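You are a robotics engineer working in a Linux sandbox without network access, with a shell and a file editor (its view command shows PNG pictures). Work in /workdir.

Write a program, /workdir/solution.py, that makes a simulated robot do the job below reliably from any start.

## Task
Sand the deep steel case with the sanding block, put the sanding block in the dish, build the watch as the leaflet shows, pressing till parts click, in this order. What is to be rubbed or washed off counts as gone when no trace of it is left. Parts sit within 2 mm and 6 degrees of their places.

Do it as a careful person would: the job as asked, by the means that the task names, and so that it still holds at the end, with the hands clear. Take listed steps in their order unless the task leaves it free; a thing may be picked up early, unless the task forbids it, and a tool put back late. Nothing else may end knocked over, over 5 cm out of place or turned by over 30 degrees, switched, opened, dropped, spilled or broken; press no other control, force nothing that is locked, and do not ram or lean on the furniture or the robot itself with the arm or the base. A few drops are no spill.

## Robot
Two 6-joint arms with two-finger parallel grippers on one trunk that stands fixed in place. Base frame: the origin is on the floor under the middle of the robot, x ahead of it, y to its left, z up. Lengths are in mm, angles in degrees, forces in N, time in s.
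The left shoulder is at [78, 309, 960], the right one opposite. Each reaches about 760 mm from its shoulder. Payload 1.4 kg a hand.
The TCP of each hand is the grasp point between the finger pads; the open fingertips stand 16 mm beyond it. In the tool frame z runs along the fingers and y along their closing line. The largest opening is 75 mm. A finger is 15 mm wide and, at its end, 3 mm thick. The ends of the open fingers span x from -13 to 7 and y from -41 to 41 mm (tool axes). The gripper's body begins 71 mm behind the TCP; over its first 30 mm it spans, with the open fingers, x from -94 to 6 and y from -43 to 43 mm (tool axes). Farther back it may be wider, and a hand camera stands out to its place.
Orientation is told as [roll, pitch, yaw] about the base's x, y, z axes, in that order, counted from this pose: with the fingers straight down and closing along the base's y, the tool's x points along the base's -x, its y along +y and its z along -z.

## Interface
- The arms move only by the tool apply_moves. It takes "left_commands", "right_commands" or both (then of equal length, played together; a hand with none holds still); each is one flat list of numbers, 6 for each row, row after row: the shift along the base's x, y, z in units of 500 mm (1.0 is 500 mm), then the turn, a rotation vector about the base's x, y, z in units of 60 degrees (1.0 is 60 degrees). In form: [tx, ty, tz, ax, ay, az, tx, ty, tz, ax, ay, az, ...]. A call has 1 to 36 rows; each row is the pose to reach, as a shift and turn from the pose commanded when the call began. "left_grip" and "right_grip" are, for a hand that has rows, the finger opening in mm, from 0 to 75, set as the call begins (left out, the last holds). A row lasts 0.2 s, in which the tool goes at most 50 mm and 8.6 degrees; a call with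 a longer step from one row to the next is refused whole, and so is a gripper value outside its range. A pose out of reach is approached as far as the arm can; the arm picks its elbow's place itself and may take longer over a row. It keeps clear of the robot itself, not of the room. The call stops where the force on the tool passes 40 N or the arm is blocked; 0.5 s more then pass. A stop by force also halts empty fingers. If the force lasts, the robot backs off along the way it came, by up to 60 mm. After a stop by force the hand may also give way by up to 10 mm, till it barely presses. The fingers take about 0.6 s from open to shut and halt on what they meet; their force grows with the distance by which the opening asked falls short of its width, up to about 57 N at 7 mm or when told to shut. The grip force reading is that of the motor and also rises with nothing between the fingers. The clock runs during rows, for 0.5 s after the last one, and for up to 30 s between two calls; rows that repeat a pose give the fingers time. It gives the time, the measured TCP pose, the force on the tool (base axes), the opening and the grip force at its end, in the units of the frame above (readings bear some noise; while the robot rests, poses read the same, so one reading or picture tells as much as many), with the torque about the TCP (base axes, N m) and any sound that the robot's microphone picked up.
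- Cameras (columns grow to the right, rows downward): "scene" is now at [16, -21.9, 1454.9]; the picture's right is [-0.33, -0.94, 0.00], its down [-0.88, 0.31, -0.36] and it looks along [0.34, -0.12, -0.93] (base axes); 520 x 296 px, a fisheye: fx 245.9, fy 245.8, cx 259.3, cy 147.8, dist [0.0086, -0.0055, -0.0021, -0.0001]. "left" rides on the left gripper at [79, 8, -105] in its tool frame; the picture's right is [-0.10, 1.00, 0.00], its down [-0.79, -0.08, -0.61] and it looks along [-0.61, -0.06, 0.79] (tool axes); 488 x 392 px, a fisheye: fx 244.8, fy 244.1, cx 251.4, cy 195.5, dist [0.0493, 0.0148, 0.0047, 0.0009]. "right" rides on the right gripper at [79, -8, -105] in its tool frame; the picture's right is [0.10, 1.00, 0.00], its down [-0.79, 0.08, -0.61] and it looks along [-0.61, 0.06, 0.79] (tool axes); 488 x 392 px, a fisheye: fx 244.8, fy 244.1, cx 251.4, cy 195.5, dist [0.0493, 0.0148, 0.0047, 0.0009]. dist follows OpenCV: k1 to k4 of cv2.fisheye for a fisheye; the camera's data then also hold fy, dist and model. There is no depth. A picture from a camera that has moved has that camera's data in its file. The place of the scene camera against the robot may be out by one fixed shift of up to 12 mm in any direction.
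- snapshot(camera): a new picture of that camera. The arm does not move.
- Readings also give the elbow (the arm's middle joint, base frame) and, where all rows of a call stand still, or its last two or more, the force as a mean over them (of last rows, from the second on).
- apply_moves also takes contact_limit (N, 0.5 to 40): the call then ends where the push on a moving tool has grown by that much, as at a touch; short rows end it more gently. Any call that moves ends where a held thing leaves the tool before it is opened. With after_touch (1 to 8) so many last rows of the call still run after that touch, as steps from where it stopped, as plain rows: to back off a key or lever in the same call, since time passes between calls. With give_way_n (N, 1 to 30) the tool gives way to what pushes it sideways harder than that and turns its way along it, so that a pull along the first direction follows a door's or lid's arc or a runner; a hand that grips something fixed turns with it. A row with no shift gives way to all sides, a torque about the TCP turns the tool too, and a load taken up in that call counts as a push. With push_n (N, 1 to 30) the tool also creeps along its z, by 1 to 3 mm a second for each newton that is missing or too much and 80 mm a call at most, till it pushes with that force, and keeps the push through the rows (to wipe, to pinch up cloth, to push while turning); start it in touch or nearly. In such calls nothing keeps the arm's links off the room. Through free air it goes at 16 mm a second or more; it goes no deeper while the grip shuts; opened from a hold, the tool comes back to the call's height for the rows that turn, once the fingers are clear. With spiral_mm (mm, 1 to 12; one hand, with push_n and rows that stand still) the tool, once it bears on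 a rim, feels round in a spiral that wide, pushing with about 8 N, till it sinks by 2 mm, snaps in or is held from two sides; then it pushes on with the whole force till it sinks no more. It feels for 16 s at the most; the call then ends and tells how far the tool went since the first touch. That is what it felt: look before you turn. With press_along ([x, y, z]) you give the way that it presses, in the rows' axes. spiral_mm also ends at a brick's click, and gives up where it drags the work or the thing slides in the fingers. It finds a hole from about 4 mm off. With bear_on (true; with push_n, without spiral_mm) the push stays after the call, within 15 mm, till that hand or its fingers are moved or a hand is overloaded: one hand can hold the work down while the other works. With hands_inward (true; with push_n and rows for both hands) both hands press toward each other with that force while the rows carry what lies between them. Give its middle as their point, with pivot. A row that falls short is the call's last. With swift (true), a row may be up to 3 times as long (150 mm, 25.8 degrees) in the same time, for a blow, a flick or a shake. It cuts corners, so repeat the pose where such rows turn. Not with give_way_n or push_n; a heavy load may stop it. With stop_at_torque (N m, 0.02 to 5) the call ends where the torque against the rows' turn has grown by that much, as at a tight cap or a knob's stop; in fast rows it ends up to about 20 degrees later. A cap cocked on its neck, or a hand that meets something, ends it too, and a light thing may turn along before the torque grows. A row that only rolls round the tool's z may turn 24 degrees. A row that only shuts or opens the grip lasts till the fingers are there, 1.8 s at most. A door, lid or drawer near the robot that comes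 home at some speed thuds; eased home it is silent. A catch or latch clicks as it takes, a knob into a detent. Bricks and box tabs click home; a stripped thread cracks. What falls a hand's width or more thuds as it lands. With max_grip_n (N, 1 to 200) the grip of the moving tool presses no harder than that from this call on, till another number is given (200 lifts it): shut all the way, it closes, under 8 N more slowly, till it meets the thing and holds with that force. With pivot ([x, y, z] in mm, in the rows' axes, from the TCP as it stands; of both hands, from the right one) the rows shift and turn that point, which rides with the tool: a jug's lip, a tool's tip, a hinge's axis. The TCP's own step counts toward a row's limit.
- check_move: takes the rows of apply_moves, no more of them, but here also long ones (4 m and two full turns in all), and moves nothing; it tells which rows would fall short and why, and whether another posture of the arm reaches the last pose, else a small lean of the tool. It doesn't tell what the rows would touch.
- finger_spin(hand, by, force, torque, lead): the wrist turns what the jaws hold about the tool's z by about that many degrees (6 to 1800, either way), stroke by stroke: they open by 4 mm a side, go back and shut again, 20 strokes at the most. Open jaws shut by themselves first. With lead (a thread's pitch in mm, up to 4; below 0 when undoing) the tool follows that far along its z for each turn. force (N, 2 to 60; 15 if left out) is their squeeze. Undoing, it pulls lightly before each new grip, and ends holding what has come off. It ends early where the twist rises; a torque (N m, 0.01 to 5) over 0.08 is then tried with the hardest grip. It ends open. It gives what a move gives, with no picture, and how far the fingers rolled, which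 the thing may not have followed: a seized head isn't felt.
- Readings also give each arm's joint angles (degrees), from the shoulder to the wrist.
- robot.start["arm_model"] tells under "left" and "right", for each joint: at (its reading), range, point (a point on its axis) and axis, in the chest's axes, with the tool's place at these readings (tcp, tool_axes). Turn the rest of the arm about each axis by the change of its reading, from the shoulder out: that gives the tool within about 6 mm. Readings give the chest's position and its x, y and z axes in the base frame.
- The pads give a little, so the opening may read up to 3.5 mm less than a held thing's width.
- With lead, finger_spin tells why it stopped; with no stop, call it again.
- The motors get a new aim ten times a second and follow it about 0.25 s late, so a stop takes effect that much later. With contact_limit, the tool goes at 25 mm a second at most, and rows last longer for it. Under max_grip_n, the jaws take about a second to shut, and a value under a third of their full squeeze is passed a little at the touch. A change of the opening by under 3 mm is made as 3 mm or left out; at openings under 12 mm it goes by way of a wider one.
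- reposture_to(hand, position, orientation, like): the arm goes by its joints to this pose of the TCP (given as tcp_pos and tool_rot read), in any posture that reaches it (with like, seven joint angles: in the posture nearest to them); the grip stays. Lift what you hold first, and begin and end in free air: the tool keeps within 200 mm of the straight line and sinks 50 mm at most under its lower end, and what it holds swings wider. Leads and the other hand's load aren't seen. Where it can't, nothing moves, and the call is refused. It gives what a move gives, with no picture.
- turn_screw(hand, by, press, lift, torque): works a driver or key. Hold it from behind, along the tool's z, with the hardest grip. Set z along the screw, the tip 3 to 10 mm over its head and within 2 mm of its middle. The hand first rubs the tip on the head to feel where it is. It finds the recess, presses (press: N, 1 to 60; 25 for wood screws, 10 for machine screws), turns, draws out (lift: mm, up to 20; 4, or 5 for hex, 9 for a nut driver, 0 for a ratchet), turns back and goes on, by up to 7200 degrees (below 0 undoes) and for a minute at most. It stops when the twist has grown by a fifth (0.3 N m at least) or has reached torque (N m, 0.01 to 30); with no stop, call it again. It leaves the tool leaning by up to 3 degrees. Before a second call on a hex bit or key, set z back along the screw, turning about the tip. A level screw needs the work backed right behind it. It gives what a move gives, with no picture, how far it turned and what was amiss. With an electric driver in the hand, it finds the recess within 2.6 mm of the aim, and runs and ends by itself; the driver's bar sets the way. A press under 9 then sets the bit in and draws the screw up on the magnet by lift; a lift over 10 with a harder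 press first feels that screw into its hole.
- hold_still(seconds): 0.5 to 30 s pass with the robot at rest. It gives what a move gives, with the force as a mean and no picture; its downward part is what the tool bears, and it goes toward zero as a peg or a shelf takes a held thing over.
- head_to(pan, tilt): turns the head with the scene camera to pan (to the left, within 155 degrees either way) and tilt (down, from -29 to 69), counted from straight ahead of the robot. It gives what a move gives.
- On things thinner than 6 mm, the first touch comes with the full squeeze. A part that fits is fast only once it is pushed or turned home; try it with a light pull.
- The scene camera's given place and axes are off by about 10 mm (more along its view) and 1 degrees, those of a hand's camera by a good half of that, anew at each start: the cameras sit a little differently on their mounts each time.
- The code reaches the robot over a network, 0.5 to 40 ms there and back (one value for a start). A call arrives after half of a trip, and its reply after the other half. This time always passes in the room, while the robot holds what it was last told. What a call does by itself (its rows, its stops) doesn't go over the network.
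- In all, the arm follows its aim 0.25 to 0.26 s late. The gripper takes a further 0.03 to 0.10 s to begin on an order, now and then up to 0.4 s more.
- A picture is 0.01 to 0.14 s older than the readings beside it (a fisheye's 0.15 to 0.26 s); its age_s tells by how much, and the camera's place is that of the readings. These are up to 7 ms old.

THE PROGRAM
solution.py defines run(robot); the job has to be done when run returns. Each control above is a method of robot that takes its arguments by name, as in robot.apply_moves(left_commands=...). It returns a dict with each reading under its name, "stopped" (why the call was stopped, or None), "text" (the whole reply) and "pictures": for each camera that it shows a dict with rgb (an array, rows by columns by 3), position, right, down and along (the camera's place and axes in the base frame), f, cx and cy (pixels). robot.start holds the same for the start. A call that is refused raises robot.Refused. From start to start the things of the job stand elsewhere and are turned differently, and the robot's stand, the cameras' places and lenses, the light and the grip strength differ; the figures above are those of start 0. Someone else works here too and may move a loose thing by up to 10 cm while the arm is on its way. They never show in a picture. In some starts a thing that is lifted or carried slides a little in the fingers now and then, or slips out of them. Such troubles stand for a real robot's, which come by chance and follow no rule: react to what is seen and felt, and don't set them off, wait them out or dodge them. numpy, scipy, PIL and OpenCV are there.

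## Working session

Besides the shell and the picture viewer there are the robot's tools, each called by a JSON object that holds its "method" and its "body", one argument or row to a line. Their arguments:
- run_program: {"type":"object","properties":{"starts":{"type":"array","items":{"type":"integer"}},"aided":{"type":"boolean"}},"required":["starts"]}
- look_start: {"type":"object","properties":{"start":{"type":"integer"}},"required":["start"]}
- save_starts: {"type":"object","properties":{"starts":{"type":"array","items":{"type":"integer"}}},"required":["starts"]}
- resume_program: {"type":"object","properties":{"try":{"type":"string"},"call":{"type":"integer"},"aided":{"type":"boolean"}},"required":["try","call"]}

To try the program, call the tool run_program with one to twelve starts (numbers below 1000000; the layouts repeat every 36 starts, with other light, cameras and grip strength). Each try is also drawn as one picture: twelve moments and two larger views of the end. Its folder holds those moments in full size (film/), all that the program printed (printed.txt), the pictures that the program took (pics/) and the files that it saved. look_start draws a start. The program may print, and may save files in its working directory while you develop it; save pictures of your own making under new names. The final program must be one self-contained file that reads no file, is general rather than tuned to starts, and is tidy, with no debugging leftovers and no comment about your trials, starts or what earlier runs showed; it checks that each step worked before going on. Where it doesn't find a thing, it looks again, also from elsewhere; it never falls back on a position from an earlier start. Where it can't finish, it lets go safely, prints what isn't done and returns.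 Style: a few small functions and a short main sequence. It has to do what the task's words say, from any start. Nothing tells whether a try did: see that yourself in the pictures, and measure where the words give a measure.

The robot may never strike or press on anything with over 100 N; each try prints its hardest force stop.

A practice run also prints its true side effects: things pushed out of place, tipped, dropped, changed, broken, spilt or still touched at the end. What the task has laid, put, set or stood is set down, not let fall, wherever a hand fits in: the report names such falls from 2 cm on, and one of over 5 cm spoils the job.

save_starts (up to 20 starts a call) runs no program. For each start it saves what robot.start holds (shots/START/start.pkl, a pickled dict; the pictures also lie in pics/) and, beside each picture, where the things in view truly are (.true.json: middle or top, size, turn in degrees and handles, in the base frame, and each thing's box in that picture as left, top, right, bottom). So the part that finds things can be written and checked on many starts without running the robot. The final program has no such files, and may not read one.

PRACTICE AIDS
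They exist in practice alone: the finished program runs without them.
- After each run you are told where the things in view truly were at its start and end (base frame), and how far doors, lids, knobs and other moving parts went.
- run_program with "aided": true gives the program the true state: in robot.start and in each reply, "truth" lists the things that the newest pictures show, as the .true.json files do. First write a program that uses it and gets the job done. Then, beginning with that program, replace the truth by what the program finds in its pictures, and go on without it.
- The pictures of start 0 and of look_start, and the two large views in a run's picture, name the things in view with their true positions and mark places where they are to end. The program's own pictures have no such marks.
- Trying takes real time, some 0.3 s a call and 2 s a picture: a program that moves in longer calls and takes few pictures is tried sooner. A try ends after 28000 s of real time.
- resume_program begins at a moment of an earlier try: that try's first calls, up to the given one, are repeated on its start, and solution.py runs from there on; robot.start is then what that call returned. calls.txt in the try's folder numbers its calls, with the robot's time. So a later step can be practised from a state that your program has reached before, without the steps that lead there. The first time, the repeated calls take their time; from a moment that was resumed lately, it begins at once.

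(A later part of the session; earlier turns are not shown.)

```bash
cd /workdir && cat src/30_view.py src/35_search.py
```

```text
# ------------------------------------------------------------------ pictures

TABLE_COLOUR = np.array([130.0, 152.0, 182.0])  # pictures are balanced so that the table looks like this
# Each material's log(red / green), log(blue / green) and log(green), and how much these vary
MATERIALS = {"table": ((-.13, .16, 5.0), (.04, .05, .35)), "yellow": ((.02, -.7, 5.3), (.08, .2, .4)),
             "dark": ((-.03, .05, 4.4), (.04, .07, .3)), "wood": ((.14, -.19, 4.85), (.045, .055, .6)),
             "leather": ((.165, -.03, 4.3), (.05, .045, .35)), "white": ((-.03, .03, 5.45), (.04, .05, .2)),
             "blue": ((-.3, .45, 4.4), (.11, .13, .35)), "grey": ((.02, -.07, 5.0), (.04, .05, .15))}


def colour_balance(view):
    """The gain that gives the table, the bluest of the large things in view, its colour."""
    colours = view.picture["rgb"][view.hidden == 0] + 1.0
    colours = colours[colours.sum(1) > 200]
    blueness = (colours[:, 2] - colours[:, 0]) / colours.sum(1)
    return TABLE_COLOUR / np.median(colours[blueness > np.percentile(blueness, 85)], 0)


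def camera_pose(picture):
    left, _, right = np.linalg.svd(np.array([picture["right"], picture["down"], picture["along"]]).T)
    return frame(left @ right, picture["position"])


class Fit(NamedTuple):
    quality: float  # the share of the thing's edges that show at this pose
    pose: np.ndarray
    certainty: np.ndarray = None  # the inverse of the pose's covariance


def best_of(fits):
    return max(fits, key=lambda fit: fit.quality, default=Fit(0.0, None))


class View:
    """A fisheye picture with the camera's pose in the room."""

    def __init__(self, picture, pose, balance=1.0, angles=None):
        self.picture, self.pose, self.balance, self.angles = picture, pose, balance, angles
        self.things = []  # those that were seen in it
        self.hidden = (cv2.blur(picture["rgb"].max(2), (5, 5)) < 4).astype(np.uint8)
        self.hidden = cv2.dilate(self.hidden, np.ones((9, 9)))

    @cached_property
    def rgb(self):
        return (self.picture["rgb"] * self.balance).astype(np.float32)

    @cached_property
    def materials(self):
        """For each material, how likely each pixel is of it."""
        red, green, blue = np.log(cv2.GaussianBlur(self.rgb, (0, 0), .6) + 8).transpose(2, 0, 1)
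        colour = np.dstack([red - green, blue - green, green])
        likeness = np.array([(1 + (((colour - mean) / spread) ** 2).sum(2) / 4) ** -3
                             for mean, spread in MATERIALS.values()], np.float32)
        return dict(zip(MATERIALS, likeness / (likeness.sum(0) + .004)))

    def project(self, points):
        lens, local = self.picture, carry(inv(self.pose), points)
        radius = np.hypot(local[..., 0], local[..., 1]) + 1e-12
        angle = np.arctan2(radius, local[..., 2])
        scale = angle * np.polyval([*lens["dist"][::-1], 1], angle ** 2) / radius
        return local[..., :2] * scale[..., None] * [lens["f"], lens["fy"]] + [lens["cx"], lens["cy"]]

    def hide(self, corners):
        hull = cv2.convexHull(np.round(self.project(corners)).astype(np.int32))
        cv2.fillConvexPoly(self.hidden, hull, 1)
        cv2.polylines(self.hidden, [hull], True, 1, 4)

    def shows(self, pixels):
        column, row = np.moveaxis(np.round(pixels).astype(int), -1, 0)
        rows, columns = self.hidden.shape
        inside = (column > 3) & (column < columns - 4) & (row > 3) & (row < rows - 4)
        return inside & (self.hidden[row * inside, column * inside] == 0)

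    def sharpness(self, points):
        """How many pixels a square millimetre of a level face covers there."""
        sight = self.pose[:3, 3] - points
        return self.shows(self.project(points)) * self.picture["f"] ** 2 * sight[..., 2] / norm(sight, axis=-1) ** 3

    def sample(self, pixels, image=None):
        return cv2.remap(self.rgb if image is None else image, pixels.astype(np.float32), None, cv2.INTER_CUBIC,
                         borderMode=cv2.BORDER_REPLICATE)

    def visible_edges(self, thing, pose, others):
        """The thing's edge samples that the camera can see, and how many it could see at best."""
        eye = carry(inv(pose), self.pose[:3, 3])
        sight = thing.edges[:, :3] - eye
        edges = thing.edges[(thing.edges[:, 6:9] * sight).sum(1) * (thing.edges[:, 9:12] * sight).sum(1) < 0]
        for solid in thing.solids:
            edges = edges[~solid.hides(edges[:, :3], eye, -.4)]
        possible = len(edges)
        edges = edges[self.shows(self.project(carry(pose, edges[:, :3])))]
        for other in others:
            back = inv(other.pose)
            for solid in other.solids:
                edges = edges[~solid.hides(carry(back @ pose, edges[:, :3]), carry(back, self.pose[:3, 3]), -.3)]
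        return edges, possible

    def contrasts(self, edges, pose, reach):
        """Each edge sample's pixel and normal, and how strongly the edge shows at steps along that normal."""
        points = carry(pose, edges[:, :3])
        pixels = self.project(points)
        along, out = (self.project(points + .1 * edges[:, k:k + 3] @ pose[:3, :3].T) - pixels for k in (3, 12))
        along /= norm(along, axis=1)[:, None] + 1e-12
        normal = along[:, ::-1] * [1, -1]
        normal *= np.sign((out * normal).sum(1))[:, None]
        steps = np.arange(-reach - 2.5, reach + 2.6, .5)
        line = pixels[:, None] + steps[:, None] * normal[:, None]
        profile = np.mean([self.sample(line + side * along[:, None]) for side in (-1.3, 0, 1.3)], 0)
        colour, blur = edges[:, None, 15:], 1.0
        if colour.max() > 2:
            hue, light = colour - colour.mean(2, keepdims=True), profile.mean(2, keepdims=True)
            hue = hue - profile + light
            colour, blur = 2 * hue / (norm(hue, axis=2, keepdims=True) + 10) + np.interp(light, [55, 100], [.8, 0]), 2.0
        change = -2 * gaussian_filter1d(profile, blur, axis=1, order=1, mode="nearest")
        return pixels, normal, steps, np.where(colour.any(2), (change * colour).sum(2), norm(change, axis=2) / 1.7)

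    def trace(self, edges, pose, reach):
        """Looks for each edge sample within so many pixels: gives its place, normal and strength."""
        pixels, normal, steps, score = self.contrasts(edges, pose, reach)
        peaks = np.maximum(score, 0) * (score >= np.roll(score, 1, 1)) * (score > np.roll(score, -1, 1))
        best = 4 + np.argmax((np.sqrt(peaks) * np.exp(-.5 * (steps / reach) ** 2))[:, 4:-4], 1)
        rows = np.arange(len(best))
        before, peak, after = (score[rows, best + k] for k in (-1, 0, 1))
        fine = np.clip(.5 * (before - after) / np.minimum(before - 2 * peak + after, -1e-6), -1, 1)
        return pixels + (steps[best] + .5 * fine)[:, None] * normal, normal, peaks[rows, best]

    def vote(self, thing, guess, others):
        """Shifts and turns a guess in its own plane to where most edges show."""
        edges, _ = self.visible_edges(thing, guess, others)
        if len(edges) < 6:
            return guess
        pixels, normal, steps, score = self.contrasts(edges, guess, max(2 * thing.span[0], thing.span[2]) + 2)
        centred = guess @ at(*thing.centre)
        rates = [((self.project(carry(centred @ at(*unit), edges[:, :3] - thing.centre)) - pixels) * normal).sum(1)
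                 for unit in np.eye(4)[[0, 1, 3]]]
        moves = np.stack(np.meshgrid(*(np.arange(-most, most + .1, .5) for most in thing.span)), -1).reshape(-1, 3)
        index = np.clip(2 * (moves @ rates - steps[0]) + .5, 0, len(steps) - 1).astype(int)
        support = np.tanh(score.clip(0) / 8)[np.arange(len(edges)), index].sum(1)
        x, y, yaw = moves[np.argmax(support * (1 - .06 * ((moves / np.maximum(thing.span, 1)) ** 2).sum(1)))]
        return centred @ at(x, y, 0, yaw) @ at(*-thing.centre)

    def fit(self, thing, guess, spread, reaches=(5, 3, 2, 2), others=()):
        """Fits the thing's edges; spread is the doubt of the guess (shifts, then turns, in its axes)."""
        state, doubt = np.zeros(6), np.array(spread, float) ** -2

        def pose(values):
            return guess @ frame(turn(values[3:]), values[:3])

        def misses(values):
            return ((self.project(carry(pose(values), edges[:, :3])) - pixels) * normal).sum(1)

        for reach in reaches:
            edges, possible = self.visible_edges(thing, pose(state), others)
            if len(edges) < 6:
                return Fit(0.0, guess, np.diag(doubt))
            pixels, normal, strength = self.trace(edges, pose(state), reach)
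            for _ in range(4):
                miss = misses(state)
                slope = np.array([misses(state + 1e-3 * unit) - miss for unit in np.eye(6)]) * 1e3
                weight = np.clip(strength / 8, 0, 1) ** 2 / (1 + (4 * miss / reach) ** 2) ** 2 * 4 / reach ** 2
                certainty = slope * weight @ slope.T + np.diag(doubt)
                state -= np.linalg.solve(certainty, slope @ (weight * miss) + doubt * state)
        found = (abs(misses(state)) < .8) & (strength > 3)
        return Fit(found.sum() / max(len(found), .35 * possible), pose(state), certainty)



# ------------------------------------------------------------------ searching

CELL = 2.0
GRID = np.stack(np.meshgrid(np.arange(100, 800, CELL), np.arange(-650, 550, CELL), indexing="ij"), -1)


def cells(points):
    """Indices of the map's cells under these points."""
    index = np.clip((points[..., :2] - GRID[0, 0]) / CELL + .5, 0, np.subtract(GRID.shape[:2], 1)).astype(int)
    return index[..., 0], index[..., 1]


def level(z):
    return np.dstack([GRID, np.full(GRID.shape[:2], z)])


def agreement(thing, shares):
    """How well the shares of the materials along a thing's outlines agree with its looks."""
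    return np.prod([share if wanted else (1 - .7 * share) ** 2 for (*_, wanted), share in zip(thing.looks, shares)], 0)


def by_colours(view, thing, pixels, clear):
    """Rows of x, y, yaw and how well the colours there agree with the thing's looks; pixels are those of the map."""
    maps = {material: np.where(clear, view.sample(pixels, view.materials[material]), .3) for material, *_ in thing.looks}
    material, points, _ = thing.looks[0]
    starts = GRID[maps[material] > .5]
    starts, found = starts[::len(starts) // 2500 + 1], []
    for yaw in thing.yaws:
        spin = turn([0, 0, yaw])[:2, :2].T
        origins = starts - points[0] @ spin
        shares = [maps[material][cells(origins[:, None] + spots @ spin)].mean(1) for material, spots, _ in thing.looks]
        found.append(np.c_[origins, np.full(len(origins), yaw), agreement(thing, shares)])
    return np.vstack(found)


def slopes(picture):
    """A map's gradients, as complex numbers."""
    picture = cv2.GaussianBlur(picture, (0, 0), .6)
    return np.gradient(picture, axis=0) + 1j * np.gradient(picture, axis=1)


def circled(directions, radius, order):
    """How well a map of directions points to each cell from a circle round it; with order 2, to it or away."""
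    offsets = CELL * (np.arange(-14, 15)[:, None] + 1j * np.arange(-14, 15))
    band = np.exp(-(abs(offsets) - radius) ** 2 / 4)
    return fftconvolve(directions, band / band.sum() * np.exp(-1j * order * np.angle(offsets)), "same").real


def by_roundness(view, thing, pixels, clear):
    """The same for a round part that shines or is clear: how well the edges there follow its outline."""
    picture = view.sample(pixels)
    slope = slopes(picture - .85 * picture.mean(2, keepdims=True))
    scores = circled(clear * (slope ** 2).sum(2) / ((abs(slope) ** 2).sum(2) + 1.5), thing.width / 2, 2)
    return np.dstack([GRID, 0 * scores, scores])[scores > .3]


def glass_on_table(view):
    """On the bare table the glass shows only by a faint step to green, which runs all round its rim."""
    points = level(TABLE + 2.5)
    pixels = view.project(points)
    table = view.sample(pixels, cv2.erode(cv2.blur(view.materials["table"], (5, 5)), np.ones((3, 3)))) > .5
    slope = slopes(view.sample(pixels, cv2.GaussianBlur(np.log(view.rgb + 8) @ np.float32([-25, 100, -75]), (0, 0), 1)))
    scores = circled(table * (view.sharpness(points) > .15) * slope / np.sqrt(abs(slope) ** 2 + .04), 20.5, 1).clip(0)
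    near = norm(GRID - GRID.reshape(-1, 2)[scores.argmax()], axis=2) < 5
    return Fit(scores.max() ** 2, at(*np.average(GRID[near], 0, scores[near] ** 6 + 1e-9), TABLE))


def likely_poses(view, thing, z):
    """A few poses at this height where the view looks most like the thing."""
    points, best = level(z + thing.height), []
    found = (by_colours if thing.looks else by_roundness)(view, thing, view.project(points), view.sharpness(points) > .15)
    while len(best) < 6 and found[:, 3].max(initial=0) > .12:
        x, y, yaw, score = found[found[:, 3].argmax()]
        best.append(Fit(score * min(view.sharpness(np.array([[x, y, z]]))[0], 1) ** .3, at(x, y, z, yaw)))
        found = found[(norm(found[:, :2] - [x, y], axis=1) > 12) | (abs(wrap(found[:, 2] - yaw)) > 40)]
    return best


def height_map(things):
    """How high these things stand over the table."""
    heights = np.zeros(GRID.shape[:2], np.float32)
    solids = [carry(thing.pose, solid.corners) for thing in things for solid in thing.solids]
    for corners in sorted(solids, key=lambda corners: corners[:, 2].mean()):
        outline = np.round((corners[:, 1::-1] - GRID[0, 0, ::-1]) / CELL * 16).astype(np.int32)
        cv2.fillConvexPoly(heights, cv2.convexHull(outline), max(corners[1::2, 2].mean() - TABLE, 1), shift=4)
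    return heights


def resting(thing, pose, heights):
    """The pose in which the thing rests on these heights, under or over its given one."""
    middle = thing.edges[:, :2].mean(0)
    sole = np.vstack([(thing.edges[:, :2] - middle) * share for share in (.5, .95)])
    centre = levelled(pose @ at(*middle), TABLE)
    under = heights[cells(carry(centre, np.c_[sole, 0 * sole[:, 0]]))]
    rise_x, rise_y, z = linprog([0, 0, 1], -np.c_[sole, np.ones(len(sole))], -under, bounds=[(-.6, .6)] * 2 + [(0, None)]).x
    return centre @ frame(turn(np.degrees(np.arctan([rise_y, -rise_x, 0]))), z * UP) @ at(*-middle)


def likeness(view, thing, pose):
    """How well the colours at this pose agree with the thing's looks; what is hidden counts half in its favour."""
    shares = []
    for material, points, wanted in thing.looks:
        pixels = view.project(carry(pose, np.c_[points, np.full(len(points), thing.height)]))
        seen = view.sample(pixels[None], view.materials[material])[0, view.shows(pixels)].clip(0, 1)
        shares.append((seen.sum() + (.7 if wanted else .1)) / (len(seen) + 1))
    return np.sqrt(agreement(thing, shares))


def turned_to_twelve(view, pose):
    """The dial's pose with y toward twelve o'clock, from its hands at ten past ten and its ring of numerals."""
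    def brightness(marks):
        radius, angle, z = np.transpose(marks)
        angles = np.radians(yaws[:, None] + angle)
        pixels = view.project(carry(pose, np.dstack([radius * np.cos(angles), radius * np.sin(angles), z + 0 * angles])))
        shown = view.shows(pixels)
        return (view.sample(pixels)[..., 0] * shown).sum(1) / np.maximum(shown.sum(1), 1)

    yaws = np.arange(0, 360, .5)
    hands = brightness([(radius, angle, 6.8) for radius in range(3, 10) for angle in (30, 145)])
    numerals = brightness([(radius, angle, 6.35) for radius in (11.7, 12.7, 13.7) for angle in range(0, 360, 30)])
    return pose @ at(yaw=yaws[np.argmax(gaussian_filter1d(hands + 3 * numerals, 4, mode="wrap"))])
```

```bash
cd /workdir && cat src/50_bench.py
```

```text
# ------------------------------------------------------------------ what lies where

FOUND = .45  # the score from which a thing counts as seen


class Bench:
    """The arms, the things and the bare places of the table."""

    def __init__(self, robot):
        self.arms = [Arm(robot, side) for side in ("left", "right")]
        self.holder, self.case, self.block = make_holder(), make_case(), make_block()
        self.board, self.rest, self.dish = self.trays = make_trays()
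        self.ring, self.dial, self.glass, self.bezel = self.round_parts = make_round_parts()
        self.buckle, self.tail = self.straps = make_straps()
        self.parts = [self.block, self.tail, self.buckle, self.dial, self.ring, self.bezel, self.glass]  # not yet fitted
        self.things = [make_shelf(), self.holder, self.case, *self.loose]
        self.bare = np.zeros(GRID.shape[:2], np.uint8)
        self.glances = cycle(((0, 0), (-70, 70), (50, -70), (-70, -70), (50, 70)))  # each search looks from elsewhere
        self.active = None

    @property
    def loose(self):
        return [*self.trays, *self.parts]

    @property
    def loaded(self):
        return [arm for arm in self.arms if arm.load]

    @property
    def clicks(self):
        return sum(arm.clicks for arm in self.arms)

    def fitted(self, part):
        self.parts.remove(part)
        for arm in self.arms:
            arm.clicks = 0

    def use(self, arm):
        if arm is not self.active:
            self.arms[arm is self.arms[0]].park()
            self.active = arm

    def holding(self, thing):
        return next((arm for arm in self.arms if arm.load is thing), None)

    def others(self, thing):
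        return [other for other in self.things if other is not thing and other.pose is not None]

    def look(self, arm):
        """Takes a picture and sets by it the arm's errors, its load, the things nearby and the bare places."""
        view = arm.look()
        if not arm.tied:
            arm.balance = view.balance = colour_balance(view)
        if arm.load:
            arm.load.pose = arm.pose @ arm.held
        self.tie(arm, view)
        if arm.load:
            self.watch_load(view, arm)
        if self.holder in view.things and arm.load not in self.straps:  # a strap hides the lugs
            self.locate_case(view)
        for thing in self.loose:
            if thing.pose is not None and thing is not arm.load and norm(thing.middle - arm.pose[:3, 3]) < 150:
                self.detect([view], thing, anywhere=False)
        if arm.tied:
            points = level(TABLE)
            bare = (view.sharpness(points) > .1) & (view.sample(view.project(points), view.materials["table"]) > .5)
            self.bare |= cv2.morphologyEx(bare.astype(np.uint8), cv2.MORPH_OPEN, np.ones((4, 4)))
        return view

    def tie(self, arm, view):
        """The holder is fixed, level and square to the table: it shows how the arm's readings are off."""
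        def fit(guess):
            return view.fit(holder, guess, (10, 10, 10, 3, 3, 3), (14, 8, 5, 3, 2, 2), self.others(holder))

        holder = self.holder
        seen = fit(holder.pose) if arm.tied else best_of(fit(guess.pose) for guess in likely_poses(view, holder, TABLE))
        if .5 < seen.quality < .88:  # its long edges may fit though it lies farther along
            shifted = best_of(fit(seen.pose @ at(y=along)) for along in (-12, 12))
            seen = shifted if shifted.quality > seen.quality + .04 else seen
        if seen.quality < .62 or view.shows(view.project(carry(seen.pose, holder.edges[:, :3]))).mean() < .55:
            return
        if holder.pose is None:
            holder.pose = at(*seen.pose[:2, 3], TABLE, 15 * round(yaw_of(seen.pose) / 15))
            self.case.pose = holder.pose @ at(z=CASE_FOOT)
        arm.anchor(view, seen, holder.pose)
        arm.tied = True
        view.things.append(holder)

    def locate_case(self, view):
        """The case has some play between the holder's pins; its lugs show how it is turned."""
        case, others = self.case, self.others(self.case)
        if norm((view.pose - case.pose)[:3, 3]) < 230:
            guess = view.vote(case, self.holder.pose @ at(z=CASE_FOOT), others)
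            quality, pose, certainty = view.fit(case, guess, (1, 1, .1, .1, .1, 2), (2, 2, 2), others)
            if quality > .45 and inv(certainty)[5, 5] < .4 ** 2:
                case.pose = at(*between(case.pose, pose, .6)[:2, 3], case.pose[2, 3], yaw_of(pose))
                view.things.append(case)

    def at_seat(self, part):
        return part.pose is not None and not self.holding(part) and apart(part.pose, self.case.pose @ part.seat) < 8

    def seated(self, part, pose):
        gap = (inv(self.case.pose @ part.seat) @ pose)[:3, 3]
        return norm(gap[:2]) < 3 and abs(gap[2]) < 2

    def match(self, view, thing, guess, spread):
        """Fits a loose thing near a guess; the quality also tells how well it is seen and how its colours agree."""
        others = self.others(thing)
        guess = view.vote(thing, guess, others)
        if thing is self.dial:
            guess = turned_to_twelve(view, guess)
        quality, pose, _ = view.fit(thing, guess, spread, (4, 3, 2, 2), others)
        if thing is self.glass and (apart(pose, self.case.pose) < 35 or tilt_of(pose) > 12):  # other edges pass for it
            return Fit(0.0, pose)
        core = carry(pose, (thing.edges[:, :3] + thing.centre) / 2)
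        if thing in self.parts and any(other.covers(core).mean() > .7 for other in others if other in self.parts):
            return Fit(0.0, pose)
        shown = np.clip(view.sharpness(carry(pose, thing.edges[:, :3])) / .8, 0, 1).mean()
        colours = .5 + likeness(view, thing, pose) / 2 if thing.looks else np.sqrt(quality)
        return Fit(quality * shown ** .3 * colours, pose)

    def fit(self, view, thing, guess, ground):
        """The same where it can rest: in its seat or on the ground, a map of heights."""
        if thing in self.trays:
            if np.mean(ground[cells(carry(guess, thing.edges[:, :3]))] > 0) > .3:
                return Fit(0.0, guess)
            return self.match(view, thing, guess, (6, 6, 4, 1.5, 1.5, 5))
        if thing.seat is not None and apart(self.case.pose @ thing.seat, guess) < 6:
            seat = self.case.pose @ thing.seat
            fit = self.match(view, thing, levelled(guess, seat[2, 3]), (3, 3, .3, .5, .5, 3))
            if fit.quality > FOUND and self.seated(thing, fit.pose):
                return fit
        on, beside = (resting(thing, guess, heights) for heights in (ground, cv2.erode(ground, np.ones((5, 5)))))
        height = .5 if self.board in view.things and on[2, 3] > TABLE + 10 and thing in self.round_parts else 1.5
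        return best_of(self.match(view, thing, rest, (6, 6, height, 1, 1, 5) if tilt_of(rest) < 1 else (6, 6, 3, 4, 4, 5))
                       for rest in [on, beside][:1 + (abs(on - beside).max() > .1)]
                       if abs(carry(rest, thing.centre) - carry(guess, thing.centre))[2] < 11)

    def detect(self, views, thing, anywhere=True):
        """Looks for a thing in these views, at its last place or anywhere around; tells whether it shows."""
        if thing is self.glass and self.at_seat(thing):  # there it can only be felt
            return False
        above = self.loose[self.loose.index(thing):] + [arm.load for arm in self.arms]
        ground = height_map([other for other in self.others(thing) if other not in above])
        guesses = [(view, fit) for view in views for z in thing.levels * anywhere
                   for fit in likely_poses(view, thing, TABLE + z)
                   if thing.pose is None or apart(fit.pose, thing.pose) < 230]
        guesses = [(view, fit.pose) for view, fit in sorted(guesses, key=lambda guess: -guess[1].quality)[:24]]
        guesses = [(view, thing.pose) for view in views if thing.pose is not None] + guesses
        fits = [(view, self.fit(view, thing, guess, ground)) for view, guess in guesses]
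        fits += [(view, glass_on_table(view)) for view in views if thing is self.glass]
        best, seen_in = Fit(FOUND, None), None
        for view, (quality, pose, _) in fits:
            if quality and thing.pose is not None and unmoved(pose, thing.pose):
                quality += .1
            if quality > best.quality:
                best, seen_in = Fit(quality, pose), view
        if seen_in:
            thing.pose = best.pose
            seen_in.things.append(thing)
        return bool(seen_in)

    def watch_load(self, view, arm):
        """Measures how the thing sits in the fingers, where it may have slid."""
        thing = arm.load
        thing.pose = arm.pose @ arm.held
        others = self.others(thing)
        still = view.fit(thing, thing.pose, (.8, .8, .8, 1, 1, 1.5), (2, 2, 2), others)
        slid = view.fit(thing, view.vote(thing, thing.pose, others), (2, 2, 2.5, 5, 5, 2), (5, 3, 2, 2), others)
        faint = thing is self.glass and apart(thing.pose, self.case.pose) < 40  # the case's rim looks much like it
        quality, pose, _ = slid if slid.quality > max(still.quality + (.3 if faint else .08), .5) else still
        if quality > .3:
            thing.pose, arm.held = pose, inv(arm.pose) @ pose

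    def heights(self, skip):
        """Two maps of heights over the table: of the known things, and of what else may stand there."""
        hidden = (self.bare == 0) & (height_map(self.others(None)) == 0)
        depth = CELL * cv2.distanceTransform(hidden.astype(np.uint8), cv2.DIST_L2, 5).clip(0, 200)
        behind = np.inf if self.holder.pose is None else self.holder.pose[0, 3] + 60
        unknown = np.clip(2.3 * (depth - 3), 0, np.where(GRID[..., 0] > behind, 270, 26))
        return height_map(self.others(skip)), unknown
```

```bash
cd /workdir && cat src/70_handle.py src/80_job.py
```

```text
# ------------------------------------------------------------------ looking around

OVERVIEW = [(-110, 0, 235), (-85, 70, 235), (-85, -70, 235), (-165, 0, 215), (-130, 105, 215), (-130, -105, 215)]
CLOSE_UP = [(-45, 35, 165), (-45, -35, 165)]
ACROSS_LUGS = [(-85, 0, 135), (-110, 0, 120), (-80, 45, 135), (-80, -45, 135), (-60, 0, 150)]
INTO_CASE = [(x, y, 165) for x in (0, -30) for y in (75, -75)] + [(-65, 0, 165), (-90, 0, 155), (-115, 0, 145)]
SURVEY = {"left": [(40, 130), (-70, 190), (-150, 40)], "right": [(-150, -130), (-130, -300), (0, -220)]}


def look_at(bench, point, eyes=OVERVIEW, arms=None):
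    """Takes a picture of a point with a hand's camera at one of these offsets from it, rather an early one."""
    camera = np.array([79, 0, -105])
    poses = np.array([frame(fingertips(yaw, lean)[:3, :3], np.add(point, eye)) @ at(*-camera)
                      for eye in eyes for yaw in range(-105, 106, 15) for lean in LEANS])
    x, y, z = ((inv(poses) @ [*point, 1])[:, :3] - camera).T
    astray = ((np.degrees(np.arctan2(-x, z)) - 14) / 6) ** 2 + (np.degrees(np.arctan2(y, z)) / 15) ** 2
    arm, index = cheapest(bench, poses, 75, astray + np.linspace(0, len(eyes) / 2, len(poses)), arms=arms or bench.loaded)
    bench.use(arm)
    arm.travel(poses[index], None if arm.load else 75)
    return bench.look(arm)


def find_holder(bench, arm):
    """Ties an arm's readings to the holder; gives the view that shows it."""
    middle = (450, 0, TABLE) if bench.holder.pose is None else bench.holder.middle
    for offset in ((0, 0, 0), (90, 0, 0), (20, 90, 0), (20, -90, 0)):
        view = look_at(bench, np.add(middle, offset), arms=[arm])
        if arm.tied:
            return view
    raise Trouble("the holder is not to be seen")


def survey(bench):
    """Looks over the table, with both arms unless one is loaded, and notes where the loose things lie."""
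    views = []
    for arm in bench.loaded or bench.arms:
        if not arm.tied:
            views.append(find_holder(bench, arm))
        views += [look_at(bench, carry(bench.holder.pose, (x, y, 0)), arms=[arm]) for x, y in SURVEY[arm.side]]
    for thing in bench.loose:
        if not bench.holding(thing):
            bench.detect(views, thing)


def search(bench, thing, anew=False):
    """Looks for a thing around its last place, then all over the table."""
    last = bench.holder.middle - (100, 0, 0) if thing.pose is None else thing.middle
    if anew:
        thing.pose = None
    for offset in islice(bench.glances, 5):
        view = look_at(bench, (*last[:2] + offset, TABLE))
        for tray in bench.trays:  # it may have been moved with the tray that it lies on
            if tray is not thing:
                bench.detect([view], tray)
        if bench.detect([view], thing):
            return
    thing.pose = None
    survey(bench)
    if thing.pose is None:
        raise Trouble(f"the {thing.name} is not to be seen")


# ------------------------------------------------------------------ handling

def persist(step, *arguments, tries=12):
    """Repeats a step that runs into trouble."""
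    for _ in range(tries):
        try:
            return step(*arguments)
        except (Trouble, ValueError, cv2.error) as trouble:  # the last two: a picture gave nothing to go by
            print(trouble)
    raise Defeat(f"{tries} tries have failed")


def settle(bench, arm, goal, point, within, below=0.0, aside=0.0):
    """Brings a point of the tool to where goal() wants it, within so far along the holder's axes; gives the last view."""
    def miss():
        return carry(arm.pose, point) - carry(goal(), point)

    def near():
        return norm(miss() @ bench.holder.pose[:3, :3] / within) < 1 + attempt / 6

    bias = np.zeros(2)
    for attempt in range(10):
        arm.arrive(at(*-bias, -below) @ goal(), aside)
        bias = np.clip(bias + .4 * miss()[:2], -2, 2)
        if near() or attempt % 3 == 2:
            view = bench.look(arm)
            if near():
                return view
    arm.insist(False, goal(), "does not get to its place")


def hover(bench, thing, places, extra, then):
    """Brings the best hand over the thing and makes sure of where it lies; gives the arm and its hold."""
    watcher, searched = None, False
    for _ in range(6):
        arm, hold, _ = route(bench, thing, places, extra, then)
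        gap = inv(arm.pose) @ thing.pose @ hold
        if arm is watcher and norm(turn_of(gap)) < 12 and apart(arm.pose, thing.pose @ hold) < 20:
            return arm, hold
        bench.use(arm)
        arm.travel(thing.pose @ hold, thing.width + 10)
        watcher = arm
        if not bench.detect([bench.look(arm)], thing) and not searched:
            search(bench, thing)
            watcher, searched = None, True
    raise Trouble(f"the {thing.name} does not stay where it was seen")


def take(bench, thing, places, extra, then):
    """Grips and lifts a thing with a hold that serves for one of the places."""
    if thing.pose is None:
        search(bench, thing)
    try:
        arm, hold = hover(bench, thing, places, extra, then)
    except Trouble:
        search(bench, thing, anew=True)
        raise
    view = settle(bench, arm, lambda: thing.pose @ hold, TIP, (1.8, 1.8, 1.1 + thing.sink / 3))
    if thing in view.things or thing not in bench.straps:  # a strap that a finger has tipped up would be flipped over
        arm.grip(0, thing.sink, max_grip_n=thing.force)
    if abs(arm.width - thing.width) > 3.5:
        arm.shunned.append(arm.pose)
        arm.grip(thing.width + 10)
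        search(bench, thing, anew=True)
        raise Trouble(f"the fingers missed the {thing.name}")
    arm.load, arm.held = thing, inv(arm.pose) @ thing.pose
    arm.held[1, 3] -= carry(arm.held, thing.centre)[1]
    arm.rise(20, 6, thing.aside * thing.pose[:3, 0])
    bench.look(arm)


def land(bench, arm, base, place, within, below=0.0):
    """Lowers the load to a place on the base thing, aiming so far below it."""
    def goal():
        return base.pose @ place @ inv(arm.held)

    arm.travel(goal())
    if base not in bench.look(arm).things and base in bench.loose:
        search(bench, base)
        arm.travel(goal())
        bench.look(arm)
    settle(bench, arm, goal, arm.held[:3, 3], within, below, arm.load.aside * (base.pose @ place)[:3, 0])


def let_go(arm):
    thing, arm.load = arm.load, None
    thing.pose = arm.pose @ arm.held
    arm.grip(thing.width + 9)
    arm.rise(8, 4)
    arm.rise(17)


def set_aside(bench, arm, spot):
    land(bench, arm, bench.holder, inv(bench.holder.pose) @ spot, 3.5, 4)
    let_go(arm)


def fetch(bench, thing, base, places, extra=0.0, then=()):
    """Gets the thing into a hand that reaches one of the places on the base thing; gives the arm and the place."""
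    for _ in range(4):
        if not bench.holding(thing):
            take(bench, thing, base.pose @ places, extra, then)
        arm, _, goal = route(bench, thing, base.pose @ places, extra)
        if isinstance(goal, int):
            return arm, places[goal]
        set_aside(bench, arm, goal)
    raise Trouble(f"no hand gets the {thing.name} to the {base.name}")


def lay_down(bench, thing):
    """Lays a thing on a free spot of the table."""
    arm, place = fetch(bench, thing, bench.holder, inv(bench.holder.pose) @ free_spots(bench, thing))
    set_aside(bench, arm, bench.holder.pose @ place)


def reach_seat(bench, part, pads, opening, within, below=0.0):
    """Brings empty fingertips to one of these frames on a part's seat; gives the arm."""
    poses = np.array([bench.case.pose @ part.seat @ pad @ fingertips(0, lean) for pad in pads for lean in LEANS])
    arm, index = cheapest(bench, poses, opening, skip=part)
    bench.use(arm)
    arm.travel(poses[index], opening)
    bench.look(arm)
    settle(bench, arm, lambda: poses[index], TIP, within, below)
    return arm


def press(bench, part, pads, opening):
    """Presses a part into its seat, harder and harder; an arm keeps up the hardest push for a moment only."""
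    arm = reach_seat(bench, part, pads, opening, (1.8, 1.8, 3.5), -.8)
    seat = bench.case.pose @ part.seat
    touch, point = arm.aim, carry(inv(arm.pose), seat[:3, 3])
    for force, step, most in ((5, 8, 60), (11, 8, 60), (18, 12, 60), (26, 20, 60), (38, 135, np.inf)):
        free = arm.play([arm.straining(arm.angles, -force * UP, point, most)] * 2, step, swift=step > 50)
        if force == 5 and carry(inv(seat) @ arm.pose, TIP_CORNERS)[:, 2].min() < 1:  # the fingers have met nothing
            part.pose = None
        if bench.clicks or not free or part.pose is None:
            break
    if free:
        arm.play([touch], 15)
    arm.rise(25)


def twist(bench, arm, angle):
    """Turns the hand round the case's axis."""
    axis = arm.aim @ inv(arm.pose) @ bench.case.pose
    arm.play([axis @ at(yaw=share * angle) @ inv(axis) @ arm.aim for share in (.25, .5, .75, 1, 1)])


def pinch(bench, part, yaws, angle=0.0):
    """Closes the fingers lightly round the top of the case, which centres the part on it, and turns it by an angle."""
    arm = reach_seat(bench, part, [at(z=-.5, yaw=yaw) for yaw in yaws], 56, (1.4, 1.4, 2))
    arm.grip(0, max_grip_n=8)
    if angle:
        arm.rise(-2)
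        twist(bench, arm, angle)
    arm.grip(56)
    arm.rise(25)


def sweep(bench, part, yaws):
    """Closes the fingers just over the rim of the case, which pushes in a part that hangs there."""
    arm = reach_seat(bench, part, [at(z=RIM - FLOOR, yaw=yaw) for yaw in yaws], 52, (1.2, 1.2, 1.2))
    for _ in range(4):
        arm.grip(34, max_grip_n=8)
        too_low = arm.width > 38
        arm.grip(52)
        if not too_low:
            break
        arm.rise(1)
    arm.rise(25)


def align(bench, strap):
    """Nearly closes the fingers round the far part of a strap, which swings it into line with the lugs."""
    arm = reach_seat(bench, strap, side_grips(-.5, strap.centre[0] * np.array([1.3, 1.6])), 40, (.7, 3, 1.8))
    arm.grip(22, max_grip_n=8)
    arm.grip(34)
    arm.rise(25)


def spin_dial(bench, angle):
    """Turns the dial in the case with the fingertips on its face."""
    arm = reach_seat(bench, bench.dial, turns(at(z=6.4)), 24, (1.5, 1.5, 1.6), -1)
    for force in (6, 6, 6, 3):  # the wrist gives a little each time, till both fingers bear
        arm.play([arm.straining(arm.angles, -force * UP, TIP)] * 2, 6)
    twist(bench, arm, angle)
    arm.play([arm.read])
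    arm.rise(25, 6)


# ------------------------------------------------------------------ the job

IN_DISH = turns(at(z=DISH_FLOOR))
FLOOR_MAP = np.dstack([*np.mgrid[-18:18:.5, -18:18:.5], np.full((72, 72), FLOOR)])
QUARTERS = (45, -45, -135, 135)
CROSSWISE = range(-60, -29, 15), range(30, 61, 15)
# The block is tipped, so that the flat of its sole bears on the rim in one quarter: its edges would catch.
ON_RIM = np.array([turns(at(yaw=angle) @ at(20.3, 0, RIM) @ frame(turn([0, 5, 0])) @ at(-4)) for angle in QUARTERS])


def watch_case(bench):
    """Measures how the case is turned in the holder."""
    view = look_at(bench, bench.case.pose[:3, 3], ACROSS_LUGS)
    bench.active.insist(bench.case in view.things, bench.active.pose, "does not make out the case")
    return yaw_of(inv(bench.holder.pose) @ bench.case.pose)


def rust_left(bench):
    """By how many per cent the brownest patch of the case's floor is browner than the floor at large."""
    view = look_at(bench, bench.case.pose[:3, 3], INTO_CASE)
    pixels, eye = view.project(carry(bench.case.pose, FLOOR_MAP)), carry(inv(bench.case.pose), view.pose[:3, 3])
    at_rim = FLOOR_MAP + eye * (RIM - FLOOR) / eye[2]
    shown = view.shows(pixels) & (norm(np.array([FLOOR_MAP, at_rim])[..., :2], axis=3).max(0) < 15)
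    bench.active.insist(shown.sum() > 1000, bench.active.pose, "does not see into the case")
    if view.sample(pixels, view.materials["yellow"])[shown].mean() > .7:
        raise Defeat("the case has left its holder")
    brown = np.log(view.sample(pixels).clip(1)) @ (100, 0, -100)
    patches = gaussian_filter(brown * shown, 5)[shown] / gaussian_filter(1.0 * shown, 5)[shown]
    return patches.max() - np.median(patches)


def rub(arm, spot, strokes=40, force=8.0, reach=13.0):
    """Strokes the block along its length about the spot where it lies.

    The soft arm drags it by a sideways force, which is corrected by where each stroke ends.
    """
    def aim(side):
        push = spot[:3, :3] @ [side * drags[side], across, -force]
        pose = spot @ at(reach * side) @ inv(arm.held)
        return arm.straining(arm.joints(pose), push, carry(arm.held, (-reach * side, 0, 0)), most=60)

    sole, drags, across = arm.held[:3, 3], {1: .35 * force, -1: .35 * force}, 0.0
    on_rim = arm.play([arm.straining(arm.angles, -force * UP, sole)] * 2, 12)
    spot = frame(spot[:3, :3], carry(arm.pose, sole))
    for side in [1, -1] * (strokes // 2):
        if on_rim:
            free = arm.play([aim(side)] * 2, 35)
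            x, y, _ = carry(inv(spot) @ arm.pose, sole)
            on_rim = free and abs(x) < 2 * reach and abs(y) < reach
            drags[side] = np.clip(drags[side] + .05 * (reach - side * x), 1, .7 * force)
            across -= .04 * y
    arm.play([arm.read] * 2, 20)
    arm.rise(20)
    arm.insist(on_rim, arm.pose, "lost its way on the rim")


def sand_quarter(bench, quarter):
    """Sands one quarter of the case with a hold that leaves the arm some reach to spare."""
    arm = bench.holding(bench.block)
    if arm and carry(inv(arm.held), TIP)[2] < 4:  # the block has slid so far that the fingers would touch the case
        lay_down(bench, bench.block)
    farther = at(x=10) @ ON_RIM
    radial = (ON_RIM[quarter, :, :2, 0] @ polar(1, QUARTERS[quarter])) ** 2
    later = [*bench.case.pose @ farther, bench.dish.pose @ IN_DISH]
    arm, place = fetch(bench, bench.block, bench.case, farther[quarter], radial, later)
    place = at(x=-10) @ place @ at(-carry(inv(arm.held), TIP)[0])
    land(bench, arm, bench.case, place, (2.5, 2.5, 4), 1.5)
    rub(arm, bench.case.pose @ place)


def sand(bench):
    """Sands for one more round than it takes till no rust shows, for its last traces are too faint for the camera."""
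    clean = 0
    for _ in range(5):
        for quarter in np.repeat(range(len(QUARTERS)), 2):
            persist(sand_quarter, bench, quarter)
        left = persist(rust_left, bench)
        clean += left < 6.5
        if clean == 2:
            return
    if left > 13:
        raise Defeat("the rust does not come off")


def clear_dish(bench):
    """Lays a strap that is in the way on the bare table."""
    if bench.dish.pose is None:
        search(bench, bench.dish)
    for strap in [strap for strap in bench.straps if strap.pose is not None]:
        points = carry(inv(bench.dish.pose) @ strap.pose, strap.edges[:, :3])
        if bench.holding(strap) or (norm(points[:, :2], axis=1) < 36).any():
            lay_down(bench, strap)


def block_in_dish(bench):
    view = look_at(bench, bench.dish.middle)
    return bench.detect([view], bench.block) and apart(bench.block.pose, bench.dish.pose) < 20


def put_block_away(bench):
    if bench.dish.pose is None:
        search(bench, bench.dish)
    if bench.holding(bench.block) or not block_in_dish(bench):
        arm, place = fetch(bench, bench.block, bench.dish, IN_DISH)
        land(bench, arm, bench.dish, place, 3.5, 4)
        let_go(arm)
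        if not block_in_dish(bench):
            raise Trouble("the block is not in the dish")


def lay_on_case(bench, part, places, within, extra=0.0):
    """Lets a part go just over one of these places on the case."""
    arm, place = fetch(bench, part, bench.case, at(z=part.drop) @ places, extra)
    land(bench, arm, bench.case, place, within)
    let_go(arm)
    part.pose = bench.case.pose @ at(z=-part.drop) @ place
    bench.look(arm)


def seen_seated(bench, part):
    return any(part in look_at(bench, part.middle, [eye]).things and bench.seated(part, part.pose) for eye in CLOSE_UP)


def drop_in(bench, part, places):
    """The ring and the dial lie loose on the floor of the case."""
    if not bench.at_seat(part):
        lay_on_case(bench, part, places, (.9, .9, 2.5))
    for yaws in (*CROSSWISE, None):
        if seen_seated(bench, part):
            return
        if yaws and bench.at_seat(part):
            sweep(bench, part, yaws)
    search(bench, part, anew=True)
    raise Trouble(f"the {part.name} is not in its seat")


def fit_ring(bench):
    drop_in(bench, bench.ring, turns(bench.ring.seat))
    bench.fitted(bench.ring)


def fit_dial(bench):
    """Twelve o'clock goes toward the lugs, however the case is turned."""
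    dial = bench.dial
    if not bench.holding(dial):
        watch_case(bench)
    drop_in(bench, dial, dial.seat[None])
    for allowed in (3.5, 4, 4.5, 5, 5.5, 5.5, 6):
        watch_case(bench)
        askew = yaw_of(inv(bench.case.pose) @ dial.pose)
        if abs(askew) < allowed:
            return bench.fitted(dial)
        spin_dial(bench, -askew)
    raise Trouble("the dial is askew")


def click_in(bench, part, pad_sets, opening):
    """Presses a part that lies at its seat till it clicks; tells whether it did, else notes where it lies."""
    for pads in pad_sets:
        if not bench.clicks and bench.at_seat(part):
            press(bench, part, pads, opening)
    if not bench.clicks:
        bench.detect([look_at(bench, bench.case.middle)], part)
        return False
    bench.fitted(part)
    return True


def fit_cover(bench, part, height, opening):
    """The glass and the bezel are not gripped again on the case, which would lift it, but nudged to its middle."""
    if not bench.at_seat(part):
        lay_on_case(bench, part, turns(part.seat), (.8, .8, 1.6))
    if not click_in(bench, part, [turns(at(z=height), 15)], opening):
        for yaws in CROSSWISE:
            if bench.at_seat(part):
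                pinch(bench, part, yaws)
        raise Trouble(f"the {part.name} did not click")


def straighten(bench, strap):
    """Turns the case by its bezel till its lugs point along the holder's bar, and lines up a strap that lies there."""
    for _ in range(5):
        askew = watch_case(bench)
        if abs(askew) > 2.5:
            pinch(bench, bench.bezel, range(0, 360, 15), -askew)
        elif bench.at_seat(strap) and abs(yaw_of(inv(bench.case.pose @ strap.seat) @ strap.pose)) > 1.8:
            align(bench, strap)
        else:
            return


def strap_pads(rise):
    """One fingertip goes on the strap; the other, higher by rise, goes on the glass and keeps the case from tipping."""
    slope = frame(turn([0, np.degrees(np.arcsin(rise / 40.6)), 0]))
    return [at(9, 0, 5.3, swing) @ slope @ at(-20.3, yaw=yaw) for swing in range(-12, 13, 6) for yaw in (90, -90)]


def fit_strap(bench, strap):
    rolls = np.array([0, 7, -7, 14, -14])  # a far strap is reached with a leaning hand
    places = np.array([strap.seat @ frame(turn([roll, 0, 0]), abs(roll) / 6 * UP) for roll in rolls])
    if not bench.clicks:
        if not bench.holding(strap):
            straighten(bench, strap)
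        lay_on_case(bench, strap, places, (.5, 1, 2), abs(rolls) / 2)
        straighten(bench, strap)
    if not click_in(bench, strap, [strap_pads(11), strap_pads(12.5)], 38):
        raise Trouble(f"the {strap.name} did not click")


def finish(bench, arm):
    """Sets down what the hand still holds, if need be right where it is, and takes the hand away."""
    try:
        if arm.load:
            persist(lay_down, bench, arm.load, tries=3)
    except Defeat:
        if arm.load:
            arm.play([at(z=TABLE - arm.lowest(arm.pose)) @ arm.aim], 5, contact_limit=10)
            let_go(arm)
    arm.park()


def run(robot):
    bench = Bench(robot)
    steps = [("finding the things", survey),
             ("clearing the dish", clear_dish),
             ("sanding the case", sand),
             ("putting the block in the dish", put_block_away),
             ("fitting the ring", fit_ring),
             ("fitting the dial", fit_dial),
             ("fitting the glass", fit_cover, bench.glass, 5, 8),
             ("fitting the bezel", fit_cover, bench.bezel, 6.8, 39),
             ("fitting the buckle strap", fit_strap, bench.buckle),
             ("fitting the tail strap", fit_strap, bench.tail),
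             ("making sure that the block is still in the dish", put_block_away)]
    for number, (_, step, *arguments) in enumerate(steps):
        try:
            persist(step, bench, *arguments)
        except Defeat as failure:
            print(f"{failure}; not done: {', '.join(name for name, *_ in steps[number:])}")
            break
    for arm in bench.arms:
        try:
            persist(finish, bench, arm, tries=3)
        except Defeat as failure:
            print(f"{failure}; not done: taking the {arm.side} hand away")
```

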